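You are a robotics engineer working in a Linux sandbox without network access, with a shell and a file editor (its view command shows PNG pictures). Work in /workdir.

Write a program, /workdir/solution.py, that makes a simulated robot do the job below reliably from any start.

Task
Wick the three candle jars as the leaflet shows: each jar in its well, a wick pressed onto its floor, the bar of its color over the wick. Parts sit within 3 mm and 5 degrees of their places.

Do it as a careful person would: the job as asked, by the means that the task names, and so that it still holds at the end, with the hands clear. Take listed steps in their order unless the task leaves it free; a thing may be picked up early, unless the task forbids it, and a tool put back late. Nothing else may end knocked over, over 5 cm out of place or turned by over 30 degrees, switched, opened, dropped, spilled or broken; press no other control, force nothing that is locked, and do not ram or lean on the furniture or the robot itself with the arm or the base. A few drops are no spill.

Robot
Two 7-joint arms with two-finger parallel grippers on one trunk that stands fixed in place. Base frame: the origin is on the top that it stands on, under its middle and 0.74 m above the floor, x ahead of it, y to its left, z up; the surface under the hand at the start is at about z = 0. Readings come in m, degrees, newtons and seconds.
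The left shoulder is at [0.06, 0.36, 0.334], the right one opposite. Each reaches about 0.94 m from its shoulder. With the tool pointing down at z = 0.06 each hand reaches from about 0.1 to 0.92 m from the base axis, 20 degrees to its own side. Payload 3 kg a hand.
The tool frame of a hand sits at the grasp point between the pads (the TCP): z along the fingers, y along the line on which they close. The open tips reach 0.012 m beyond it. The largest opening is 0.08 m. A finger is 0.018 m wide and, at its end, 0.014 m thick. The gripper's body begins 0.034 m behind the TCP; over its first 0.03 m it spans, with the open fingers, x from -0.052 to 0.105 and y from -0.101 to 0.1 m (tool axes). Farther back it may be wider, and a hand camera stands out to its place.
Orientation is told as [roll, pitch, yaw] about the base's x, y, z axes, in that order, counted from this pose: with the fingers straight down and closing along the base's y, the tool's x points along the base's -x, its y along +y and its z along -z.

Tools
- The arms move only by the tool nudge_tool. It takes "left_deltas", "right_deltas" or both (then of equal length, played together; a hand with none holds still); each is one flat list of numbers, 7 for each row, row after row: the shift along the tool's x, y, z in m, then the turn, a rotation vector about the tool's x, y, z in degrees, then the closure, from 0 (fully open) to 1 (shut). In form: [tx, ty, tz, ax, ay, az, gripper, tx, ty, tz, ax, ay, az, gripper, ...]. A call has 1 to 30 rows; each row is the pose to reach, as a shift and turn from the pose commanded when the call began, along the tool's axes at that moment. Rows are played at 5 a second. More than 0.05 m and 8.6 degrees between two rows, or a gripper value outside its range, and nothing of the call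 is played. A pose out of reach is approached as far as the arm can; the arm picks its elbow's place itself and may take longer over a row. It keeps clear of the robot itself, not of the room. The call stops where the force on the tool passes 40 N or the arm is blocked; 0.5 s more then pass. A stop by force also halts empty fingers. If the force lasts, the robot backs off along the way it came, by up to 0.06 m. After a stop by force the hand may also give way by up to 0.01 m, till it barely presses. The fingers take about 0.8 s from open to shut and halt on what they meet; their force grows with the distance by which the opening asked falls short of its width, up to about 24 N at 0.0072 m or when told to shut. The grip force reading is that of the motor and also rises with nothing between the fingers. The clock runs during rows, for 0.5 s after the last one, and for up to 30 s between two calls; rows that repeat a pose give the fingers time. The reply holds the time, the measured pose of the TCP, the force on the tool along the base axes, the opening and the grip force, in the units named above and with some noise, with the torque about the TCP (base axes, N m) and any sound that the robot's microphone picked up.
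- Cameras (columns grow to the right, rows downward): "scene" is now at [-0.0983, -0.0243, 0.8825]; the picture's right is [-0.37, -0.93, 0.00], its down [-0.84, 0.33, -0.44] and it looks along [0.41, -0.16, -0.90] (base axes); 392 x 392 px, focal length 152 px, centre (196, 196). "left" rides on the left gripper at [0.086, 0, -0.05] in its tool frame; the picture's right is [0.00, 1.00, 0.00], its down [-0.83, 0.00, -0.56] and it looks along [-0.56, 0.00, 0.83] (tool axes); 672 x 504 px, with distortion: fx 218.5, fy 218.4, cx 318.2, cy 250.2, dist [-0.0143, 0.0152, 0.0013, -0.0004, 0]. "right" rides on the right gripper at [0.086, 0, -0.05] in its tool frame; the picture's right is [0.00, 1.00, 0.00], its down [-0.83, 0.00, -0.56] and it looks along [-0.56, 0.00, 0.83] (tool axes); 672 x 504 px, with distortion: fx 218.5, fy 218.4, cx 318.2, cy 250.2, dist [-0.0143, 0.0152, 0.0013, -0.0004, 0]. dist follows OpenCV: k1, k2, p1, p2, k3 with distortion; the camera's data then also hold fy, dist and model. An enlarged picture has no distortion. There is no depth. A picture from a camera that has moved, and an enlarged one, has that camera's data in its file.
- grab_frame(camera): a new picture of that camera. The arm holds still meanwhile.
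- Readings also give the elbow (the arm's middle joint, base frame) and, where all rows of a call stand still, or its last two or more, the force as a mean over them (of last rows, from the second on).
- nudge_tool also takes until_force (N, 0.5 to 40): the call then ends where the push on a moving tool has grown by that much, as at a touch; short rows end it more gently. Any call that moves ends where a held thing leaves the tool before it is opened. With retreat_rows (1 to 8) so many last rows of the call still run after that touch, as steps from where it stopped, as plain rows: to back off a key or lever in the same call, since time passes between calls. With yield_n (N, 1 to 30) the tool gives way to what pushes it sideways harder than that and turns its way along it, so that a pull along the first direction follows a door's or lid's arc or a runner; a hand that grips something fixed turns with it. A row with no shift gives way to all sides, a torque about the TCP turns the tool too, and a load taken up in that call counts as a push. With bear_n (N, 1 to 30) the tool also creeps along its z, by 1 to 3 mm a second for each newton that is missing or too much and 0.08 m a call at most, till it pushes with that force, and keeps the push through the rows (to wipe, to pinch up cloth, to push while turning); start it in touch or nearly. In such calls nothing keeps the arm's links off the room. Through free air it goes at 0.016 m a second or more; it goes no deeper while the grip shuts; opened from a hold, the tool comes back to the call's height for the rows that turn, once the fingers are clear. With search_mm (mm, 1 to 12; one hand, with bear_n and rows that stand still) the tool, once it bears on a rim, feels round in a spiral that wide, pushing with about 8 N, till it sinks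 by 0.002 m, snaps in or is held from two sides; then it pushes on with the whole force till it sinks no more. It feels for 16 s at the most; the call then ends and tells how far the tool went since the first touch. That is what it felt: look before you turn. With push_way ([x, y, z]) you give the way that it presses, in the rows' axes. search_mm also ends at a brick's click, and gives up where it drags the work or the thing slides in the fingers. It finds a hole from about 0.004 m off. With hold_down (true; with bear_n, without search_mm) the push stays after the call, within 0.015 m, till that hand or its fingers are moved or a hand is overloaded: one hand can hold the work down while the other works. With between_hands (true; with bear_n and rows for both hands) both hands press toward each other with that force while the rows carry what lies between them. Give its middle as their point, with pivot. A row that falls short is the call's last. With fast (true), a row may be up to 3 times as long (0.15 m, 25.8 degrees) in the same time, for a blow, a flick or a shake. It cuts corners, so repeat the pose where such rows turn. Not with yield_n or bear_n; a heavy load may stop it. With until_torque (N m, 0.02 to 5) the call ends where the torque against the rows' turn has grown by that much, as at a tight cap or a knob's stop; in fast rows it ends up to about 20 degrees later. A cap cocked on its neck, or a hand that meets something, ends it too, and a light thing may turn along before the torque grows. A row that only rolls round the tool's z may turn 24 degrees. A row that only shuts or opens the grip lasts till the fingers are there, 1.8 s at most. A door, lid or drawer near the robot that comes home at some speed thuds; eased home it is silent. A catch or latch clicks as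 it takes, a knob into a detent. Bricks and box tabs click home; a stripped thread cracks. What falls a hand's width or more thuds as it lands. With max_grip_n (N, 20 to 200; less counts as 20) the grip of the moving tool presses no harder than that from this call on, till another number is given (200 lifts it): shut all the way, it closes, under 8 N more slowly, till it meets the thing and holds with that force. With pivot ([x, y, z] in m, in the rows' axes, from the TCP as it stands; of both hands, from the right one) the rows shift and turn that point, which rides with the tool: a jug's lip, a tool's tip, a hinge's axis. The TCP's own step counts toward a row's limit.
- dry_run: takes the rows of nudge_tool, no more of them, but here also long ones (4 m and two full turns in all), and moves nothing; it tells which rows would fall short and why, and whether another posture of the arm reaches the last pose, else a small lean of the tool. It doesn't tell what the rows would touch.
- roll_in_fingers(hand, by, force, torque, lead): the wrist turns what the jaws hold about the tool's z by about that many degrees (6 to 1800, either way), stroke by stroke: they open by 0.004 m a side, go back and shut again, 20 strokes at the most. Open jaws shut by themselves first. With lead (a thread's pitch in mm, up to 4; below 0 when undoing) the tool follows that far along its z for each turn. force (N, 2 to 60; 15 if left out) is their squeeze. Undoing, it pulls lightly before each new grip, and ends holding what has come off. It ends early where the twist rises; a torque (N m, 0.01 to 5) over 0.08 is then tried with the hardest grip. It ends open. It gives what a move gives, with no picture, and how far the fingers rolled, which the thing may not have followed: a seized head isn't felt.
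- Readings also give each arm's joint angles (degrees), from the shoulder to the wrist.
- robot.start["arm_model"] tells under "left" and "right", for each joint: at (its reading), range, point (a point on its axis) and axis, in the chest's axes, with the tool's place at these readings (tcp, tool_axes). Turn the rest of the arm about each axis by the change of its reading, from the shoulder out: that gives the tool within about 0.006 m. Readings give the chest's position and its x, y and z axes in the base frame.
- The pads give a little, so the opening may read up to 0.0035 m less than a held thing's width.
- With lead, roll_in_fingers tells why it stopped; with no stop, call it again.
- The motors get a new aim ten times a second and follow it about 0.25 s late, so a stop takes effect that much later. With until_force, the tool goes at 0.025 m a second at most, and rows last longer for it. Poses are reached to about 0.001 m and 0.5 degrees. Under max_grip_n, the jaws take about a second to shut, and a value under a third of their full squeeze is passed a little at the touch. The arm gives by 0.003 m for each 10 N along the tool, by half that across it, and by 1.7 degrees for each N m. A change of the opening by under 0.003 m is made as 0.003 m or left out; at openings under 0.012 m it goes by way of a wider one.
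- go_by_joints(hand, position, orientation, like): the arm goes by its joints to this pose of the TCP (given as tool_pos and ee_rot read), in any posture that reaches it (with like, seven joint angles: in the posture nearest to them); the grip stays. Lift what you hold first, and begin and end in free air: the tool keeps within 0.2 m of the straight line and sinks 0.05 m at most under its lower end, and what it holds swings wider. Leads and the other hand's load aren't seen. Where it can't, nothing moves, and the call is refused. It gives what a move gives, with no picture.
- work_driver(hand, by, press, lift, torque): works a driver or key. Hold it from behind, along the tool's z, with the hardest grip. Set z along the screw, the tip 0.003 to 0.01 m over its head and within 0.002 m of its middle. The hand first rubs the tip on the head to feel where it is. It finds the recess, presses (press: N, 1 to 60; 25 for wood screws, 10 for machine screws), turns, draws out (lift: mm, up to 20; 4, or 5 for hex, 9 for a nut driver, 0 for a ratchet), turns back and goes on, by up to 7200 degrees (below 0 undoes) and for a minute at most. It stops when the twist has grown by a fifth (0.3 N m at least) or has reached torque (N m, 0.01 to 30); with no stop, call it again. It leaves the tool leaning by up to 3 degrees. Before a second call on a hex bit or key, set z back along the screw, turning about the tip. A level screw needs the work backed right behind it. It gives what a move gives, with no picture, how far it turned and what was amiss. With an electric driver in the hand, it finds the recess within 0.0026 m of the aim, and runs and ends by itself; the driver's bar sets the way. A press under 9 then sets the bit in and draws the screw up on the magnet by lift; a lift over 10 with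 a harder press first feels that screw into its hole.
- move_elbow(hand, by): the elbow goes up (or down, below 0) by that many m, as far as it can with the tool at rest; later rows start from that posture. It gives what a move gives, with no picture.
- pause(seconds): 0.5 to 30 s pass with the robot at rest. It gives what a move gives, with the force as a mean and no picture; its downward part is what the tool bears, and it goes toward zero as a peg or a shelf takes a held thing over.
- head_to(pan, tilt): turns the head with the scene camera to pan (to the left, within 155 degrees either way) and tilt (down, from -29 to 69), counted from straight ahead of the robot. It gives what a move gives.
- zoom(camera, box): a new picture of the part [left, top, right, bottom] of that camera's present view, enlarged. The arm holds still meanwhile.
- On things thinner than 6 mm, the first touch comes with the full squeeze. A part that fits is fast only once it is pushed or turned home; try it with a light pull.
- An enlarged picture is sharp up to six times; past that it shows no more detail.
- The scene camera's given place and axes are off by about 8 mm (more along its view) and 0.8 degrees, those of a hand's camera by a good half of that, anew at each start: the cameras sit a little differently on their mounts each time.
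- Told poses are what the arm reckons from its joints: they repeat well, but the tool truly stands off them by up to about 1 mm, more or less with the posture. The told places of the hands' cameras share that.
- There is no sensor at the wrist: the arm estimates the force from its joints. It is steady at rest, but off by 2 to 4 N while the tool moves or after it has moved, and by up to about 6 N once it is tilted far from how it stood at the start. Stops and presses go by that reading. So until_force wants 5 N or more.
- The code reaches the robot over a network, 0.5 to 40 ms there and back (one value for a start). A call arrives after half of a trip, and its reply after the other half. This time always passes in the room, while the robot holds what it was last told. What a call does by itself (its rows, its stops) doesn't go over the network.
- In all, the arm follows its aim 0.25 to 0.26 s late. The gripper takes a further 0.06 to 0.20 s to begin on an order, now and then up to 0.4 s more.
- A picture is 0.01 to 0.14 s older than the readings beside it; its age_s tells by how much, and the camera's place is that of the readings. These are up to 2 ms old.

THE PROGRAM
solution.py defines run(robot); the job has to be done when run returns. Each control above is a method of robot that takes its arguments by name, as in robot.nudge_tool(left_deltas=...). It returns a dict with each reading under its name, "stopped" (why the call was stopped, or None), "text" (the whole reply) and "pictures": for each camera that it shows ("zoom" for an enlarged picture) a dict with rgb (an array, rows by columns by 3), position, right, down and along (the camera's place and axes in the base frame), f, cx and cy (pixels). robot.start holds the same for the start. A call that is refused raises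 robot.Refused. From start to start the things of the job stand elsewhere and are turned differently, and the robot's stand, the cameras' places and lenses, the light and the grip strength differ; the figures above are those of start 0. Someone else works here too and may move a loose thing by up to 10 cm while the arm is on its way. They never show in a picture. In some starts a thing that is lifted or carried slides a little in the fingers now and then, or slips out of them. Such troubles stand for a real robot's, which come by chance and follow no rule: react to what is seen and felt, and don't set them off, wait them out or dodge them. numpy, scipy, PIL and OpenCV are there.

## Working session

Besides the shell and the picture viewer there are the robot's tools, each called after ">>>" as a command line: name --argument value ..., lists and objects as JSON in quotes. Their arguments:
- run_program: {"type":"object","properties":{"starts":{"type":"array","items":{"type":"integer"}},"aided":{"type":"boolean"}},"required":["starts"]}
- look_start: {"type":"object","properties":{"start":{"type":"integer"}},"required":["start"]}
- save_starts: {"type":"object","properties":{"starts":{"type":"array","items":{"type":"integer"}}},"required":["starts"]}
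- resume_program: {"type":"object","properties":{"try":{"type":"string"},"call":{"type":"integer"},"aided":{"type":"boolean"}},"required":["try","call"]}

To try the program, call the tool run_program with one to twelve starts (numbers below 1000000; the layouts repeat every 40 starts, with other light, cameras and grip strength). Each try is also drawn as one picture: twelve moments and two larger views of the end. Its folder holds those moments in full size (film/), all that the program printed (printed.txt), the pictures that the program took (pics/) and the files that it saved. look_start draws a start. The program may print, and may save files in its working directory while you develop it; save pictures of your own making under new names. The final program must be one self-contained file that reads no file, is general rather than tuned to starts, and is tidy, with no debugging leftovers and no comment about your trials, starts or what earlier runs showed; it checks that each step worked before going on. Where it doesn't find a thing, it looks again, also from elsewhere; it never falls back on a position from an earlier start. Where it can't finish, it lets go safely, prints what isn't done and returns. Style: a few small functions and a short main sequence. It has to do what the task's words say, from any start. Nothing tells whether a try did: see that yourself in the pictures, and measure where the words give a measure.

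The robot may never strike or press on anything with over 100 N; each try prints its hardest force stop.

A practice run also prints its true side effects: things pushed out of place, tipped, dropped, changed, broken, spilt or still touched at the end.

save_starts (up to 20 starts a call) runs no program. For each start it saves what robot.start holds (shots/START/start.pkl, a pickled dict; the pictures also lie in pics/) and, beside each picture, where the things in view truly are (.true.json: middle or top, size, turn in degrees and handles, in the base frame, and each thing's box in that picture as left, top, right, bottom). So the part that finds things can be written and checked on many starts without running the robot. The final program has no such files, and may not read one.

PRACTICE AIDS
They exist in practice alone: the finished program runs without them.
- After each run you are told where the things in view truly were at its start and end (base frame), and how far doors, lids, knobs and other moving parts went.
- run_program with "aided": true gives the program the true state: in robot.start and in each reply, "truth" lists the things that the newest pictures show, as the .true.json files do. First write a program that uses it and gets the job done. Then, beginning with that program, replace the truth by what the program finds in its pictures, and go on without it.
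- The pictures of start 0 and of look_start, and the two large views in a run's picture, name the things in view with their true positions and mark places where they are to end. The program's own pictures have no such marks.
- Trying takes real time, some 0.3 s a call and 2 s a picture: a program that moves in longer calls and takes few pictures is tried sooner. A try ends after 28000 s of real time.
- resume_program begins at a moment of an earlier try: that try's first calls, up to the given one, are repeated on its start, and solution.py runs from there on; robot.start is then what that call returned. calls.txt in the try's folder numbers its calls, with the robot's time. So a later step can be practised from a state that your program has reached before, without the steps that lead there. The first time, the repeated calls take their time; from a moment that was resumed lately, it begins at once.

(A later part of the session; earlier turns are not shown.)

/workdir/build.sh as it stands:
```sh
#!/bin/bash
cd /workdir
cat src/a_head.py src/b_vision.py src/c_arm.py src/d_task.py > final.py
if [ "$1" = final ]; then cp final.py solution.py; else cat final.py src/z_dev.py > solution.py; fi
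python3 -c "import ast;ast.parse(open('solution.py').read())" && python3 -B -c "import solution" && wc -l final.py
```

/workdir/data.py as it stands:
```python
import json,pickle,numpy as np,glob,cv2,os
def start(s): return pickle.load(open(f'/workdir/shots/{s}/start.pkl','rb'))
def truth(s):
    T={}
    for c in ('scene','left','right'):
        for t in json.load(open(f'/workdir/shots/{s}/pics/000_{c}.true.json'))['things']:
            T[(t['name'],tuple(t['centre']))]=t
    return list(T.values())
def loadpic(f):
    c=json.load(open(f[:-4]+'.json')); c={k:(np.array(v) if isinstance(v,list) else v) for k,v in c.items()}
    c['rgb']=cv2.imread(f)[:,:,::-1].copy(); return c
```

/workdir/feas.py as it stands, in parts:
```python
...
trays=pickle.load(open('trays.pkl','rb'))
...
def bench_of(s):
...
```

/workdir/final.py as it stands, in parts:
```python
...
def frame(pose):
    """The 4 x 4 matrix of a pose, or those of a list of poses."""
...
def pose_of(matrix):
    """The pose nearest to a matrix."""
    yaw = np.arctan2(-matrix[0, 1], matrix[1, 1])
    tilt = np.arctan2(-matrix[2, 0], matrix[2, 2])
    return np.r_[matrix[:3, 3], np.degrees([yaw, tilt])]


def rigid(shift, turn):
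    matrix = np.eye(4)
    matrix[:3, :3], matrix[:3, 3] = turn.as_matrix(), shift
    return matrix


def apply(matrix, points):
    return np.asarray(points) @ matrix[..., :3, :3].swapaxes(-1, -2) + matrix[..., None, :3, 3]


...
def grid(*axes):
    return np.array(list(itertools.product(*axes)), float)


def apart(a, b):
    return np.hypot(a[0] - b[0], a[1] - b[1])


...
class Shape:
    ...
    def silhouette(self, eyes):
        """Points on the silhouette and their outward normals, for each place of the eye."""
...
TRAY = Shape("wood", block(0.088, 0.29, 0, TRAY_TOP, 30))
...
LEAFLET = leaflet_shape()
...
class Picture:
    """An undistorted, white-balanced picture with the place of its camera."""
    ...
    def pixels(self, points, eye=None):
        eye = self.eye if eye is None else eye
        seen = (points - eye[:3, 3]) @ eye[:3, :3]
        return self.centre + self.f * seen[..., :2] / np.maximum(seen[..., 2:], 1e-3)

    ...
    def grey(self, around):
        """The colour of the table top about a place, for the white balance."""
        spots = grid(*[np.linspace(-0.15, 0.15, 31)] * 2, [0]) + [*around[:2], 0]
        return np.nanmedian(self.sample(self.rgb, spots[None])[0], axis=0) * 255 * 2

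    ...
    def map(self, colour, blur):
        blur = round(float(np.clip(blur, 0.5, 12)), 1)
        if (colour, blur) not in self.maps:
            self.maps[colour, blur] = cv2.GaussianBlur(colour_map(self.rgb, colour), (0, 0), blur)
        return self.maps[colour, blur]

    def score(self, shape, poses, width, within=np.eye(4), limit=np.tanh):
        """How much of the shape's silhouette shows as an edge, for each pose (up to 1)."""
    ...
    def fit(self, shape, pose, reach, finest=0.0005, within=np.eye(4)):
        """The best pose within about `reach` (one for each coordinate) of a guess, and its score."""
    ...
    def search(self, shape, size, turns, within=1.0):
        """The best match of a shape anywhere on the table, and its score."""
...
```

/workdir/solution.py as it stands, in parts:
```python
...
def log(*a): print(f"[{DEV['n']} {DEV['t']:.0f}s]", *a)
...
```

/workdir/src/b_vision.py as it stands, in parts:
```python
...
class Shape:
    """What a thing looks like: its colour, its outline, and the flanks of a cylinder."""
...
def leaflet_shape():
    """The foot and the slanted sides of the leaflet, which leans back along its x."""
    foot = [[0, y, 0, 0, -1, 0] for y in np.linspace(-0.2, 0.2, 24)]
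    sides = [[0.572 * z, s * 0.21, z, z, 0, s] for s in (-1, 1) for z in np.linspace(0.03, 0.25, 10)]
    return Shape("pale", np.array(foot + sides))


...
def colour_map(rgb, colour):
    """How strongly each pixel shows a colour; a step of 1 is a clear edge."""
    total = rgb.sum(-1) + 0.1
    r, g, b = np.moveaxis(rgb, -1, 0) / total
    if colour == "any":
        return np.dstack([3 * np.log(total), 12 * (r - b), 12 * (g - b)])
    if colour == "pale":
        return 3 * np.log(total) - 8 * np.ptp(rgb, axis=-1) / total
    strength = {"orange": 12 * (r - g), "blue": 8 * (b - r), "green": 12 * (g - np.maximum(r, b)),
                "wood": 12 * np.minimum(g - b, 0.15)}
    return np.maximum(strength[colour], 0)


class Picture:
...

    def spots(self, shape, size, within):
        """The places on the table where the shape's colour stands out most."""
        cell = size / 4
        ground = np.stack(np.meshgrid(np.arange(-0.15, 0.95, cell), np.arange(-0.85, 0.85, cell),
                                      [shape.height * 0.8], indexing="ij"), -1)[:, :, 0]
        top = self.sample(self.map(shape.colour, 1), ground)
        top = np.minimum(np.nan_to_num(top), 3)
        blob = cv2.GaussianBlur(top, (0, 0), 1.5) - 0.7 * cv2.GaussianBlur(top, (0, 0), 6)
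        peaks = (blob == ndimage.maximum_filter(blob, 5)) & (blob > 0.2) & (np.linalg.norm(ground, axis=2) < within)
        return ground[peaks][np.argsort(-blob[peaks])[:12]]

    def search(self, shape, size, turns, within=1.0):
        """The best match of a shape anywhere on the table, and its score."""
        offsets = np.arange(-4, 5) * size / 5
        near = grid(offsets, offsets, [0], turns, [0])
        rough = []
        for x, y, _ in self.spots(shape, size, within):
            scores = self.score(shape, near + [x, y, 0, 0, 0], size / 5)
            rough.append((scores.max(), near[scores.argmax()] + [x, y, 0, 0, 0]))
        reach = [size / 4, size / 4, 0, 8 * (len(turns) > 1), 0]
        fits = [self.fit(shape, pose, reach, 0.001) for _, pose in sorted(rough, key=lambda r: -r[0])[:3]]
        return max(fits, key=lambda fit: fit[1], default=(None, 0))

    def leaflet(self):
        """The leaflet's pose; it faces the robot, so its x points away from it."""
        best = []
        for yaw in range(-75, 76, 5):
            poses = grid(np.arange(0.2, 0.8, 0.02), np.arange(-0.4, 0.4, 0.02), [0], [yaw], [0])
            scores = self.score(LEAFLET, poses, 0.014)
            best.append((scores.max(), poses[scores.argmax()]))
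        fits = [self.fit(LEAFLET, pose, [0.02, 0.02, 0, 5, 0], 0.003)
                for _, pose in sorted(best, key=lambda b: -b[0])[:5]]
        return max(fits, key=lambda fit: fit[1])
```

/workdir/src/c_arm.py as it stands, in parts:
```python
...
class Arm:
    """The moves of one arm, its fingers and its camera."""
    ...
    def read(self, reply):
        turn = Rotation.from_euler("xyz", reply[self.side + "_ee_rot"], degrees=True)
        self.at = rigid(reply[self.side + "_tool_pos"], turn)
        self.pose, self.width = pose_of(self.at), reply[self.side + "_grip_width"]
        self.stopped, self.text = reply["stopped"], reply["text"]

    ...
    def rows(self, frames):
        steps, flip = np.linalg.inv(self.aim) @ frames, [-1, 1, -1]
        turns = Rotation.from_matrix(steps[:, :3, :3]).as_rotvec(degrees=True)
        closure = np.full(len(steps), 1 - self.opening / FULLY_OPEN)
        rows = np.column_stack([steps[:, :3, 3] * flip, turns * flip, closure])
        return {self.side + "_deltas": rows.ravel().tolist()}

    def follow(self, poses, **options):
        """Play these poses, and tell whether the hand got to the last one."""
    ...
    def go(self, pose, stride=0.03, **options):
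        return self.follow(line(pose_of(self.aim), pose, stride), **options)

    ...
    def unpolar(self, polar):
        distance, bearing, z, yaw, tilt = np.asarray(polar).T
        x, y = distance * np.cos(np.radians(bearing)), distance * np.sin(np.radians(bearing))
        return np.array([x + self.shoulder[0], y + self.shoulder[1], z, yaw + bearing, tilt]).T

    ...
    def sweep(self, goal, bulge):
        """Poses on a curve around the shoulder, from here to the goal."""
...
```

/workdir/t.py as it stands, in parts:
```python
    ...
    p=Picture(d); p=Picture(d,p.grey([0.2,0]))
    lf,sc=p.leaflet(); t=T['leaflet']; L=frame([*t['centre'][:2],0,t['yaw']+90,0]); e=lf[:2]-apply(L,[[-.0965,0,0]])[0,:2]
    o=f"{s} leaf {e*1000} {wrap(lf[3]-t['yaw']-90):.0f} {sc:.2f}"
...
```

View /workdir/v.png

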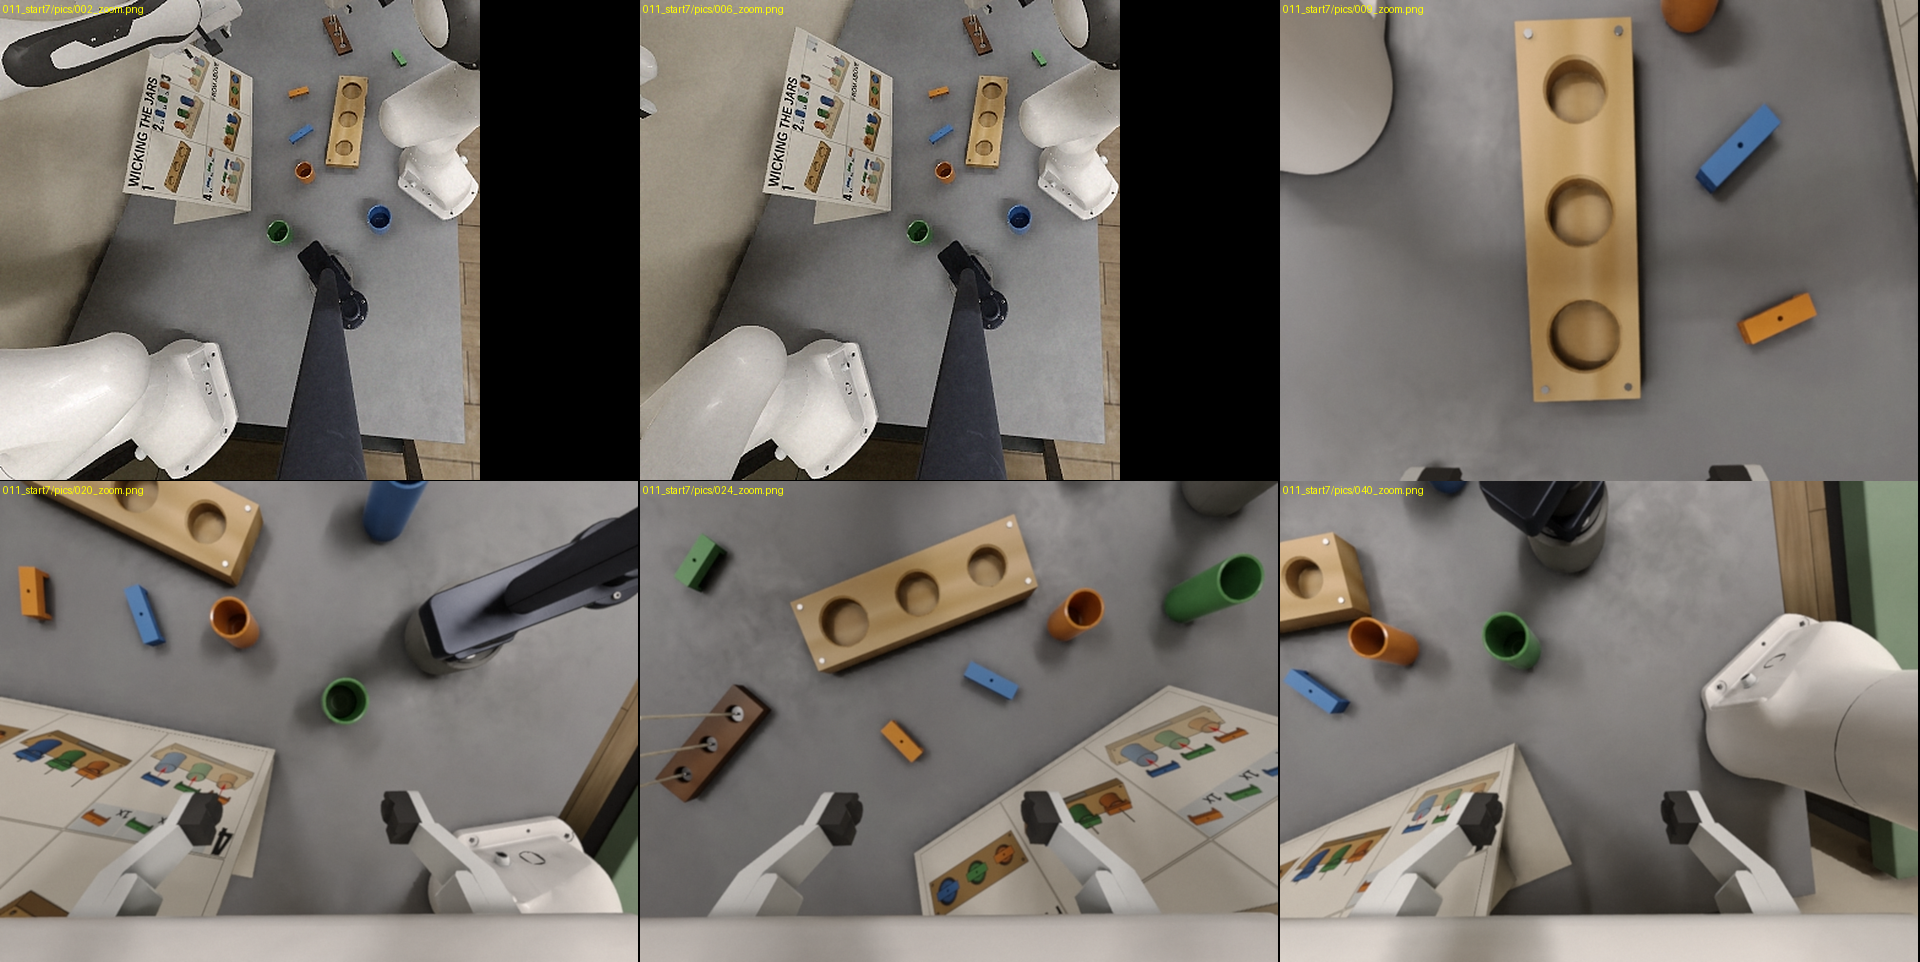

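```bash
cd /workdir && cat > t6.py <<'EOF'
from feas import *
def drawp(p,shape,pose,im,col,k=1):
    F=frame([pose]); eyes=apply(np.linalg.inv(F),p.eye[None,:3,3])[:,0]
    for q in p.pixels(apply(F,shape.silhouette(eyes)[0])[0]): cv2.circle(im,tuple(np.clip((q*k-.5)*16,-1e5,1e5).astype(int)),32,col,-1,cv2.LINE_AA,4)
def img(p,k=1): return cv2.resize(np.clip(p.rgb*255,0,255).astype('u1')[:,:,::-1],None,fx=k,fy=k,interpolation=cv2.INTER_CUBIC)
if __name__=='__main__':
    b=bench_of(7); ims=[]
    cor=rigid([0.0061,-0.0034,-0.0024],Rotation.from_rotvec([-0.09,-0.25,0.85],degrees=True))
    for n in (6,20,24,40):
        d=loadpic(f'runs/011_start7/pics/{n:03d}_zoom.png'); p=Picture(d,Picture(d).grey([.3,0]),cor if n>6 else np.eye(4)); k=1.29 if n==6 else 1
        im=img(p,k); drawp(p,LEAFLET,b.leaflet,im,(0,255,0),k); drawp(p,LEAFLET,np.array([.5575,-.025,0,58.6,0]),im,(0,0,255),k)
        print(p.fit(LEAFLET,b.leaflet,[.02,.02,0,4,0],.003),b.leaflet)
        m=cv2.cvtColor(cv2.resize(np.clip(p.map('pale',1)*60+80,0,255).astype('u1'),None,fx=k,fy=k),cv2.COLOR_GRAY2BGR)
        ims.append(np.vstack([im[:500],m[:500]]))
    cv2.imwrite('v.png',cv2.resize(np.hstack(ims),None,fx=.78,fy=.78,interpolation=cv2.INTER_AREA))
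EOF
python3 t6.py
```

```text
(array([ 0.46 , -0.052,  0.   , 58.375,  0.   ]), np.float32(0.7443071)) [ 0.443 -0.045  0.    59.    -0.   ]
(array([ 0.444, -0.047,  0.   , 58.5  ,  0.   ]), np.float32(0.5272665)) [ 0.443 -0.045  0.    59.    -0.   ]
(array([ 0.445, -0.044,  0.   , 58.5  ,  0.   ]), np.float32(0.5581452)) [ 0.443 -0.045  0.    59.    -0.   ]
(array([ 0.443, -0.018,  0.   , 57.625,  0.   ]), np.float32(0.5317234)) [ 0.443 -0.045  0.    59.    -0.   ]
```

View /workdir/v.png

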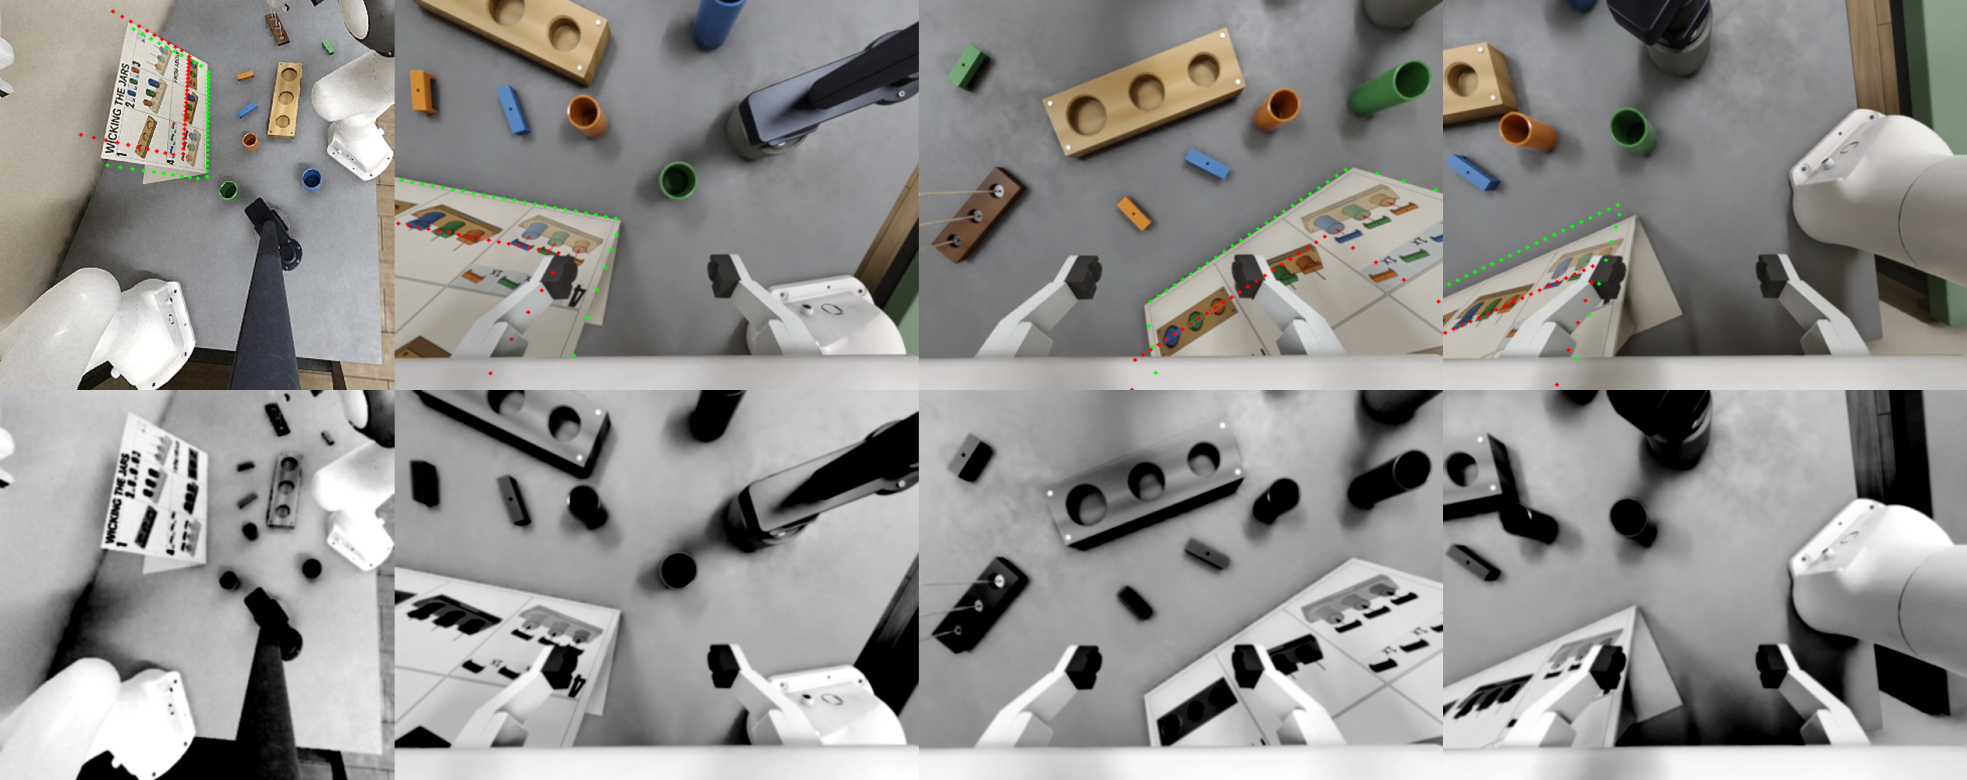

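```bash
cd /workdir && python3 - <<'EOF'
import pickle
P=pickle.load(open('runs/011_start7/pics.pkl','rb'))
for n,d in P.items():
    t=[t for t in d['truth'] or [] if t['name']=='leaflet']
    if t and n<70: print(n,t[0]['centre'],t[0]['yaw'],None if d['at'] is None else d['at'][:3,3])
EOF
cat > t7.py <<'EOF'
from feas import *
def leaf(self,g=0.01,w=0.006):
    best=[]
    for yaw in range(-76,77,4):
        poses=grid(np.arange(0.25,0.7,g),np.arange(-0.3,0.3,g),[0],[yaw],[0])
        scores=self.score(LEAFLET,poses,w); best.append((scores.max(),poses[scores.argmax()]))
    fits=[self.fit(LEAFLET,pose,[0.01,0.01,0,3,0],0.003) for _,pose in sorted(best,key=lambda b:-b[0])[:5]]
    return max(fits,key=lambda f:f[1])
for s in range(40):
    d=start(s)['pictures']['scene']; T={t['name']:t for t in truth(s)}; t0=time.time()
    p=Picture(d); p=Picture(d,p.grey([0.3,0])); lf,sc=leaf(p); t=T['leaflet']; L=frame([*t['centre'][:2],0,t['yaw']+90,0])@frame([-.0965,0,0,0,0])
    tr,ts=p.search(TRAY,0.08,range(0,180,6),within=.6)
    print(s,L[:2,3],t['yaw']+90,(pose_of(np.linalg.inv(L)@frame(lf))*[1000,1000,0,1,0]).round()[[0,1,3]],'%.2f'%sc,'tray %.0f %.2f'%(apart(tr,trays[s][0])*1000,ts),'%.1f'%(time.time()-t0))
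EOF
python3 t7.py
```

```text
1 [0.493, 0.038, 0.133] -31.0 None
2 [0.493, 0.038, 0.133] -31.0 None
8 [0.493, 0.038, 0.133] -31.0 [ 0.4124 -0.3864  0.1897]
11 [0.493, 0.038, 0.133] -31.0 [ 0.4251 -0.2608  0.19  ]
14 [0.493, 0.038, 0.133] -31.0 [ 0.3363 -0.1732  0.1909]
17 [0.493, 0.038, 0.133] -31.0 [0.2176 0.0722 0.1999]
20 [0.493, 0.038, 0.133] -31.0 [ 0.4588 -0.1751  0.1999]
29 [0.493, 0.038, 0.133] -31.0 [ 0.7163 -0.3014  0.2002]
33 [0.497, 0.066, 0.133] -32.0 [0.2125 0.1781 0.2002]
36 [0.497, 0.066, 0.133] -32.0 [ 0.1166 -0.0533  0.2   ]
39 [0.497, 0.066, 0.133] -32.0 [ 0.3761 -0.2926  0.0798]
42 [0.497, 0.066, 0.133] -32.0 [ 0.3625 -0.2466  0.08  ]
45 [0.497, 0.066, 0.133] -32.0 [ 0.247  -0.0985  0.0954]
48 [0.497, 0.066, 0.133] -32.0 [ 0.2489 -0.0992  0.0356]
54 [0.497, 0.066, 0.133] -32.0 [ 0.2384 -0.221   0.0739]
57 [0.497, 0.066, 0.133] -32.0 [ 0.2386 -0.221   0.0644]
63 [0.497, 0.066, 0.133] -32.0 [ 0.2377 -0.2216  0.0966]
66 [0.497, 0.066, 0.133] -32.0 [0.158  0.0347 0.1078]
69 [0.497, 0.066, 0.133] -32.0 [0.1581 0.0339 0.0477]
0 [ 0.435 -0.073] 42.0 [ 0. -3.  0.] 0.80 tray 1 0.50 1.8
1 [0.513 0.133] -38.0 [22. -5.  0.] 0.80 tray 6 0.48 1.7
2 [ 0.46 -0.09] 38.0 [ 6. -3. -1.] 0.76 tray 4 0.49 1.7
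3 [ 0.483 -0.085] 33.0 [-20.   8.  -0.] 0.84 tray 6 0.46 1.8
4 [ 0.505 -0.104] 61.0 [-2. -4. -1.] 0.74 tray 4 0.51 1.7
5 [ 0.408 -0.054] 54.0 [11. 10. -1.] 0.76 tray 744 0.49 1.7
6 [0.526 0.15 ] -31.0 [-4. 10.  2.] 0.77 tray 5 0.52 2.0
7 [ 0.443 -0.045] 59.0 [  3. -18.  -1.] 0.74 tray 4 0.55 1.8
8 [ 0.515 -0.149] 48.0 [10.  2.  0.] 0.82 tray 6 0.53 2.1
9 [ 0.496 -0.099] 53.0 [ 17. -24.  -1.] 0.77 tray 4 0.54 1.8
10 [ 0.522 -0.148] 61.0 [-10.  -2.  -2.] 0.73 tray 3 0.51 1.6
11 [ 0.535 -0.171] 50.0 [-8.  5. -2.] 0.70 tray 4 0.51 2.1
12 [0.545 0.183] -57.0 [ 2. -8.  1.] 0.72 tray 9 0.49 2.0
13 [0.466 0.11 ] -52.0 [-5.  2.  2.] 0.74 tray 3 0.53 2.1
14 [ 0.505 -0.122] 52.0 [-11. -10.  -1.] 0.69 tray 6 0.53 2.0
15 [ 0.54  -0.141] 51.0 [ 18. -10.  -1.] 0.76 tray 5 0.51 2.1
16 [ 0.403 -0.068] 50.0 [ -1. -26.  -1.] 0.76 tray 1 0.49 2.2
17 [0.512 0.105] -44.0 [ 6. -1.  1.] 0.82 tray 6 0.52 1.7
18 [ 0.526 -0.125] 44.0 [-8.  4.  0.] 0.66 tray 3 0.53 1.7
19 [ 0.534 -0.131] 56.0 [-10.   4.  -1.] 0.75 tray 6 0.53 1.8
20 [ 0.413 -0.051] 43.0 [19. 26.  1.] 0.85 tray 10 0.48 2.2
21 [ 0.408 -0.14 ] 44.0 [ -5. -12.  -1.] 0.71 tray 5 0.51 2.4
22 [ 0.476 -0.139] 51.0 [ 2. -1. -0.] 0.73 tray 5 0.48 1.9
23 [0.538 0.159] -36.0 [  0. -14.   1.] 0.77 tray 6 0.49 2.0
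24 [ 0.48  -0.082] 39.0 [10.  1. -0.] 0.79 tray 1 0.51 1.8
25 [ 0.547 -0.197] 54.0 [-6. -5. -1.] 0.73 tray 3 0.57 1.6
26 [ 0.531 -0.151] 40.0 [-7.  3. -1.] 0.83 tray 6 0.54 2.1
27 [ 0.461 -0.102] 42.0 [-5.  1. -2.] 0.73 tray 6 0.49 1.6
28 [ 0.463 -0.089] 50.0 [-9. -9. -2.] 0.82 tray 5 0.48 1.8
29 [ 0.485 -0.094] 40.0 [19. -8. -1.] 0.85 tray 6 0.53 1.7
30 [ 0.51  -0.107] 49.0 [-2. -4. -1.] 0.64 tray 3 0.50 2.0
31 [ 0.486 -0.077] 34.0 [12. -0.  0.] 0.73 tray 6 0.52 1.8
32 [ 0.493 -0.08 ] 62.0 [ 57. -35.  -2.] 0.60 tray 3 0.51 1.7
33 [ 0.529 -0.122] 50.0 [ 3.  5. -0.] 0.75 tray 6 0.53 1.6
34 [0.489 0.103] -44.0 [14. -1.  1.] 0.67 tray 3 0.51 1.7
35 [ 0.564 -0.188] 37.0 [-3.  5. -1.] 0.78 tray 4 0.52 1.5
36 [ 0.48  -0.125] 46.0 [ 0. -5. -0.] 0.77 tray 6 0.49 1.7
37 [ 0.46  -0.067] 65.0 [-10.  -4.  -1.] 0.59 tray 5 0.50 1.6
38 [ 0.451 -0.081] 36.0 [ -8. -10.  -2.] 0.71 tray 3 0.47 1.8
39 [ 0.506 -0.121] 42.0 [ 5. -2.  0.] 0.72 tray 6 0.52 1.8
```

```bash
cd /workdir && cat > t8.py <<'EOF'
from t6 import *
ims=[]
for s in (32,37,30,5):
    d=start(s)['pictures']['scene']; p=Picture(d); p=Picture(d,p.grey([.3,0])); b=bench_of(s); k=2.4
    im=img(p,k); drawp(p,LEAFLET,b.leaflet,im,(0,255,0),k); tr,ts=p.search(TRAY,0.08,range(0,180,6),within=.6); drawp(p,TRAY,tr,im,(0,0,255),k); print(tr)
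    ims.append(im[130:760,60:900])
cv2.imwrite('v.png',np.vstack([np.hstack(ims[:2]),np.hstack(ims[2:])]))
EOF
python3 t8.py
```

```text
[ 0.301 -0.303  0.    43.688  0.   ]
[ 0.306 -0.301  0.    44.25   0.   ]
[ 0.305 -0.292  0.    43.25   0.   ]
[ -0.218   0.389   0.    135.812   0.   ]
```

View /workdir/v.png

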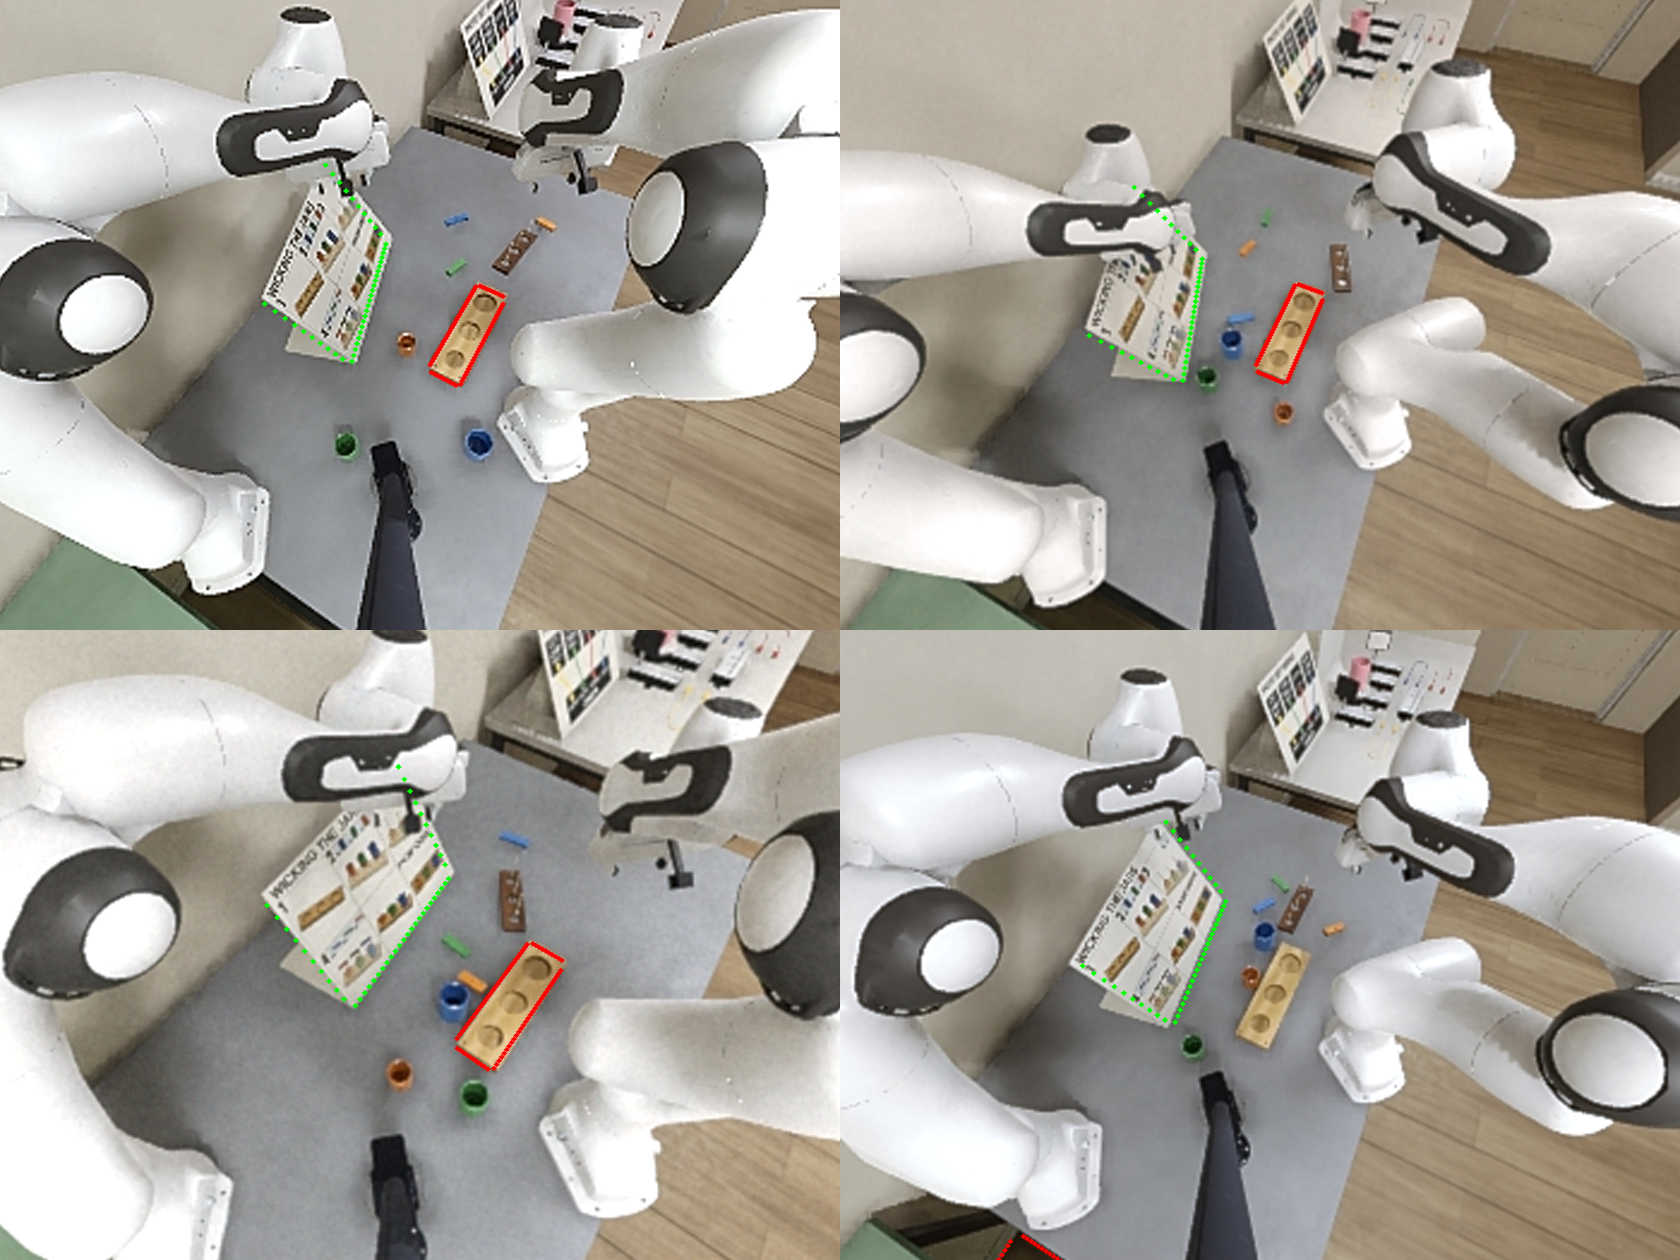

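```bash
cd /workdir && python3 - <<'EOF'
s=open('/workdir/src/b_vision.py').read()
s=s.replace('''    strength = {''','''    if colour == "card":
        return ndimage.grey_closing(3 * np.log(total) + 8 * np.clip(r - b, 0, 0.06), 15)
    strength = {''')
s=s.replace('return Shape("pale", np.array(foot + sides))','return Shape("card", np.array(foot + sides))')
old=s[s.index("        for yaw in range(-75, 76, 5):"):]
new='''        for yaw in range(-76, 77, 4):
            poses = grid(np.arange(0.25, 0.7, 0.01), np.arange(-0.3, 0.3, 0.01), [0], [yaw], [0])
            scores = self.score(LEAFLET, poses, 0.007)
            best.append((scores.max(), poses[scores.argmax()]))
        fits = [self.fit(LEAFLET, pose, [0.01, 0.01, 0, 3, 0], 0.003)
                for _, pose in sorted(best, key=lambda b: -b[0])[:5]]
        return max(fits, key=lambda fit: fit[1])
'''
s=s.replace(old,new)
s=s.replace("def spots(self, shape, size, within):","def spots(self, shape, size, area):").replace(" & (np.linalg.norm(ground, axis=2) < within)","")
s=s.replace("np.arange(-0.15, 0.95, cell), np.arange(-0.85, 0.85, cell),","np.arange(*area[0], cell), np.arange(*area[1], cell),")
s=s.replace("turns, within=1.0):","turns, area=((-0.2, 0.95), (-0.85, 0.85))):").replace("self.spots(shape, size, within)","self.spots(shape, size, area)")
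open('/workdir/src/b_vision.py','w').write(s)
s=open('t7.py').read().replace("lf,sc=leaf(p)","lf,sc=p.leaflet()").replace("within=.6","((.1,.6),(-.5,.5))").replace("print(s,L[:2,3],t['yaw']+90,","print(s,").replace("time.time()-t0))","time.time()-t0),end=' | ')")
open('t7.py','w').write(s)
EOF
./build.sh; python3 t7.py
cat > exp.py <<'EOF'
import re
def run(robot):
    L=Arm(robot,'left'); A=Arm(robot,'right')
    L.go(np.r_[L.pose[:2],.45,0,0]); L.go(np.array([.33,.2,.55,0,0]))
    for bearing in (20,95):
      A.follow(A.sweep(A.unpolar([.3,bearing,.22,0,30]),0))
      for z in (.02,.08,.14):
        for tilt in (15,30,39,48,57):
            o=f'b{bearing} z{z} tilt{tilt}: '
            for rel in (-75,-45,-20,0,20,45,75):
                rs=np.arange(.3,.105,-.01); P=A.unpolar([[r,bearing,z,rel,tilt] for r in rs])
                t=robot.dry_run(**A.rows(frame(P)))['text']
                m=re.search(r'row (\d+)',t); k=int(m.group(1))-2 if m and 'short' in t else len(rs)-1
                F=frame(P[max(k,0)]); up=F[:3,2]; fl=F[:3,3]+.207*up; ac=np.cross(up,(fl-A.shoulder)*[1,1,0]); ac/=np.linalg.norm(ac); sp=np.linalg.norm(fl+.088*np.cross(up,ac)-A.shoulder)
                o+=f' {rs[k]:.2f}({sp:.3f})' if k>=0 else ' ---'
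            print(o)
      print(t)
EOF
cat src/a_head.py src/b_vision.py src/c_arm.py exp.py > solution.py
```

```text
912 final.py
0 [ 0. -3.  0.] 0.55 tray 1 0.50 1.9 | 1 [23. -4.  0.] 0.66 tray 6 0.48 2.2 | 2 [ 7. -3. -1.] 0.62 tray 4 0.49 2.2 | 3 [-20.   8.   0.] 0.63 tray 7 0.46 2.1 | 4 [-2. -4. -1.] 0.60 tray 4 0.51 1.6 | 5 [12.  9. -0.] 0.57 tray 1 0.45 1.7 | 6 [-3. 13.  2.] 0.59 tray 4 0.52 1.7 | 7 [  2. -16.  -1.] 0.59 tray 4 0.55 1.8 | 8 [9. 3. 1.] 0.41 tray 6 0.53 1.6 | 9 [ 17. -25.  -1.] 0.60 tray 4 0.54 1.6 | 10 [-10.  -4.  -1.] 0.43 tray 4 0.51 1.6 | 11 [-5.  2. -1.] 0.51 tray 4 0.51 1.7 | 12 [ 1. -7.  0.] 0.54 tray 9 0.49 1.6 | 13 [-5.  5.  2.] 0.63 tray 3 0.53 1.7 | 14 [-13.  -9.  -1.] 0.42 tray 6 0.53 2.0 | 15 [ 19. -12.  -0.] 0.56 tray 5 0.51 1.7 | 16 [ -1. -26.  -1.] 0.50 tray 2 0.49 1.5 | 17 [ 6. -1.  1.] 0.59 tray 6 0.52 1.6 | 18 [-8.  3.  0.] 0.54 tray 3 0.53 1.6 | 19 [-12.   5.  -0.] 0.54 tray 6 0.53 1.6 | 20 [19. 27.  1.] 0.53 tray 10 0.48 1.6 | 21 [ -5. -11.  -1.] 0.54 tray 4 0.51 1.6 | 22 [ 1.  1. -0.] 0.46 tray 5 0.48 1.6 | 23 [  1. -13.   0.] 0.61 tray 6 0.49 1.6 | 24 [10. -0. -0.] 0.57 tray 0 0.51 1.7 | 25 [-5. -7. -0.] 0.59 tray 3 0.57 1.5 | 26 [-6.  1. -1.] 0.58 tray 6 0.54 1.6 | 27 [-5.  0. -2.] 0.59 tray 6 0.49 1.7 | 28 [-10.  -8.  -2.] 0.42 tray 5 0.48 1.6 | 29 [19. -8. -0.] 0.70 tray 6 0.53 1.6 | 30 [-1. -6. -1.] 0.52 tray 3 0.50 1.7 | 31 [12. -2. -0.] 0.63 tray 6 0.52 1.5 | 32 [-14.  -6.  -1.] 0.46 tray 3 0.51 1.6 | 33 [2. 2. 0.] 0.59 tray 6 0.53 1.7 | 34 [16.  0.  1.] 0.51 tray 4 0.51 1.9 | 35 [-1.  2. -0.] 0.58 tray 4 0.52 1.7 | 36 [ 1. -6. -0.] 0.59 tray 5 0.49 1.7 | 37 [-9. -6. -1.] 0.50 tray 6 0.50 1.6 | 38 [ -7. -13.  -1.] 0.58 tray 3 0.47 1.7 | 39 [ 6. -2.  0.] 0.53 tray 6 0.52 1.9 | 
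```

>>> run_program --starts '[2]' --aided true

```text
start 2: the program ran to its end; ended at 19 s after 214 calls; force stops 0; side effects: none; picture: runs/012_start2/film.png
truly, at the start (base frame, m): orange candle jar middle [0.166, -0.118, 0.023], turned -31.0 degrees; orange centering bar middle [0.751, -0.443, 0.008], turned -138.0 degrees; green candle jar middle [0.203, 0.1, 0.029], turned -136.0 degrees; green centering bar middle [0.487, -0.605, 0.008], turned 105.0 degrees; blue candle jar middle [0.365, -0.192, 0.035], turned 114.0 degrees; blue centering bar middle [0.442, -0.241, 0.008], turned -39.0 degrees; wick middle [0.536, -0.358, 0.052], turned -15.0 degrees; wick middle [0.589, -0.372, 0.052], turned -15.0 degrees; wick middle [0.642, -0.387, 0.052], turned -15.0 degrees; leaflet middle [0.536, -0.031, 0.133], turned -52.0 degrees; wick holder middle [0.589, -0.372, 0.007], turned -15.0 degrees
truly, at the end (base frame, m): orange candle jar middle [0.166, -0.118, 0.023], turned -31.0 degrees; orange centering bar middle [0.751, -0.443, 0.008], turned -138.0 degrees; green candle jar middle [0.203, 0.1, 0.029], turned -136.0 degrees; blue candle jar middle [0.365, -0.192, 0.035], turned 114.0 degrees; blue centering bar middle [0.442, -0.241, 0.008], turned -39.0 degrees; wick middle [0.536, -0.358, 0.052], turned -15.0 degrees; wick middle [0.589, -0.372, 0.052], turned -15.0 degrees; wick middle [0.642, -0.387, 0.052], turned -15.0 degrees
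) 0.17(0.214) 0.15(0.184) 0.19(0.190)
b20 z0.02 tilt39:  0.19(0.215) 0.14(0.207) 0.15(0.230) 0.15(0.233) 0.15(0.230) 0.14(0.207) 0.19(0.215)
b20 z0.02 tilt48:  0.18(0.237) 0.13(0.233) 0.14(0.256) 0.13(0.250) 0.14(0.256) 0.14(0.241) 0.19(0.244)
b20 z0.02 tilt57:  0.18(0.270) 0.13(0.268) 0.12(0.274) 0.12(0.277) 0.12(0.274) 0.14(0.276) 0.18(0.270)
b20 z0.08 tilt15:  0.24(0.177) 0.22(0.178) 0.21(0.179) 0.21(0.181) 0.21(0.179) 0.22(0.178) 0.24(0.177)
b20 z0.08 tilt30:  0.21(0.181) 0.17(0.179) 0.15(0.176) 0.14(0.170) 0.15(0.176) 0.17(0.179) 0.21(0.181)
b20 z0.08 tilt39:  0.20(0.197) 0.15(0.193) 0.13(0.191) 0.11(0.176) 0.13(0.191) 0.15(0.193) 0.19(0.188)
b20 z0.08 tilt48:  0.18(0.209) 0.15(0.226) 0.13(0.226) 0.11(0.211) 0.13(0.226) 0.15(0.226) 0.20(0.224)
b20 z0.08 tilt57:  0.18(0.240) 0.15(0.260) 0.13(0.260) 0.11(0.245) 0.13(0.260) 0.15(0.260) 0.18(0.240)
b20 z0.14 tilt15:  0.25(0.182) 0.22(0.176) 0.21(0.178) 0.21(0.181) 0.20(0.168) 0.22(0.176) 0.24(0.172)
b20 z0.14 tilt30:  0.21(0.174) 0.18(0.186) 0.15(0.175) 0.15(0.180) 0.15(0.175) 0.17(0.177) 0.21(0.174)
b20 z0.14 tilt39:  0.18(0.170) 0.15(0.188) 0.13(0.189) 0.12(0.183) 0.13(0.189) 0.15(0.188) 0.19(0.179)
b20 z0.14 tilt48:  0.16(0.180) 0.15(0.218) 0.13(0.220) 0.12(0.215) 0.13(0.220) 0.15(0.218) 0.16(0.180)
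b20 z0.14 tilt57:  0.16(0.208) 0.15(0.248) 0.13(0.251) 0.11(0.236) 0.13(0.251) 0.15(0.248) 0.17(0.214)
right hand would fall short: row 15, 16, 17, 18, 19, 20 (row 15: the arm would meet the robot's body; short by 0.009 m and 0.0 degrees; no clear posture reaches the last pose from here)
b95 z0.02 tilt15:  --- --- --- --- --- --- ---
b95 z0.02 tilt30:  --- --- --- --- --- --- ---
b95 z0.02 tilt39:  --- --- --- --- --- --- ---
b95 z0.02 tilt48:  --- --- --- --- --- --- ---
b95 z0.02 tilt57:  --- --- --- --- --- --- ---
b95 z0.08 tilt15:  --- --- --- --- --- --- ---
b95 z0.08 tilt30:  --- --- --- --- --- --- ---
b95 z0.08 tilt39:  --- --- --- --- --- --- ---
b95 z0.08 tilt48:  --- --- --- --- --- --- ---
b95 z0.08 tilt57:  --- --- --- --- --- --- ---
b95 z0.14 tilt15:  --- --- --- --- --- --- ---
b95 z0.14 tilt30:  --- --- --- --- --- --- ---
b95 z0.14 tilt39:  --- --- --- --- --- --- ---
b95 z0.14 tilt48:  --- --- --- --- --- --- ---
b95 z0.14 tilt57:  --- --- --- --- --- --- ---
right hand would fall short: row 1, 2, 3, 4, 5, 6, 7, 8, 9, 10, 11, 12, 13, 14, 15, 16, 17, 18, 19, 20 (row 1: the arm would meet the robot's body; short by 0.09 m and 87.0 degrees; no clear posture reaches the last pose from here)
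```

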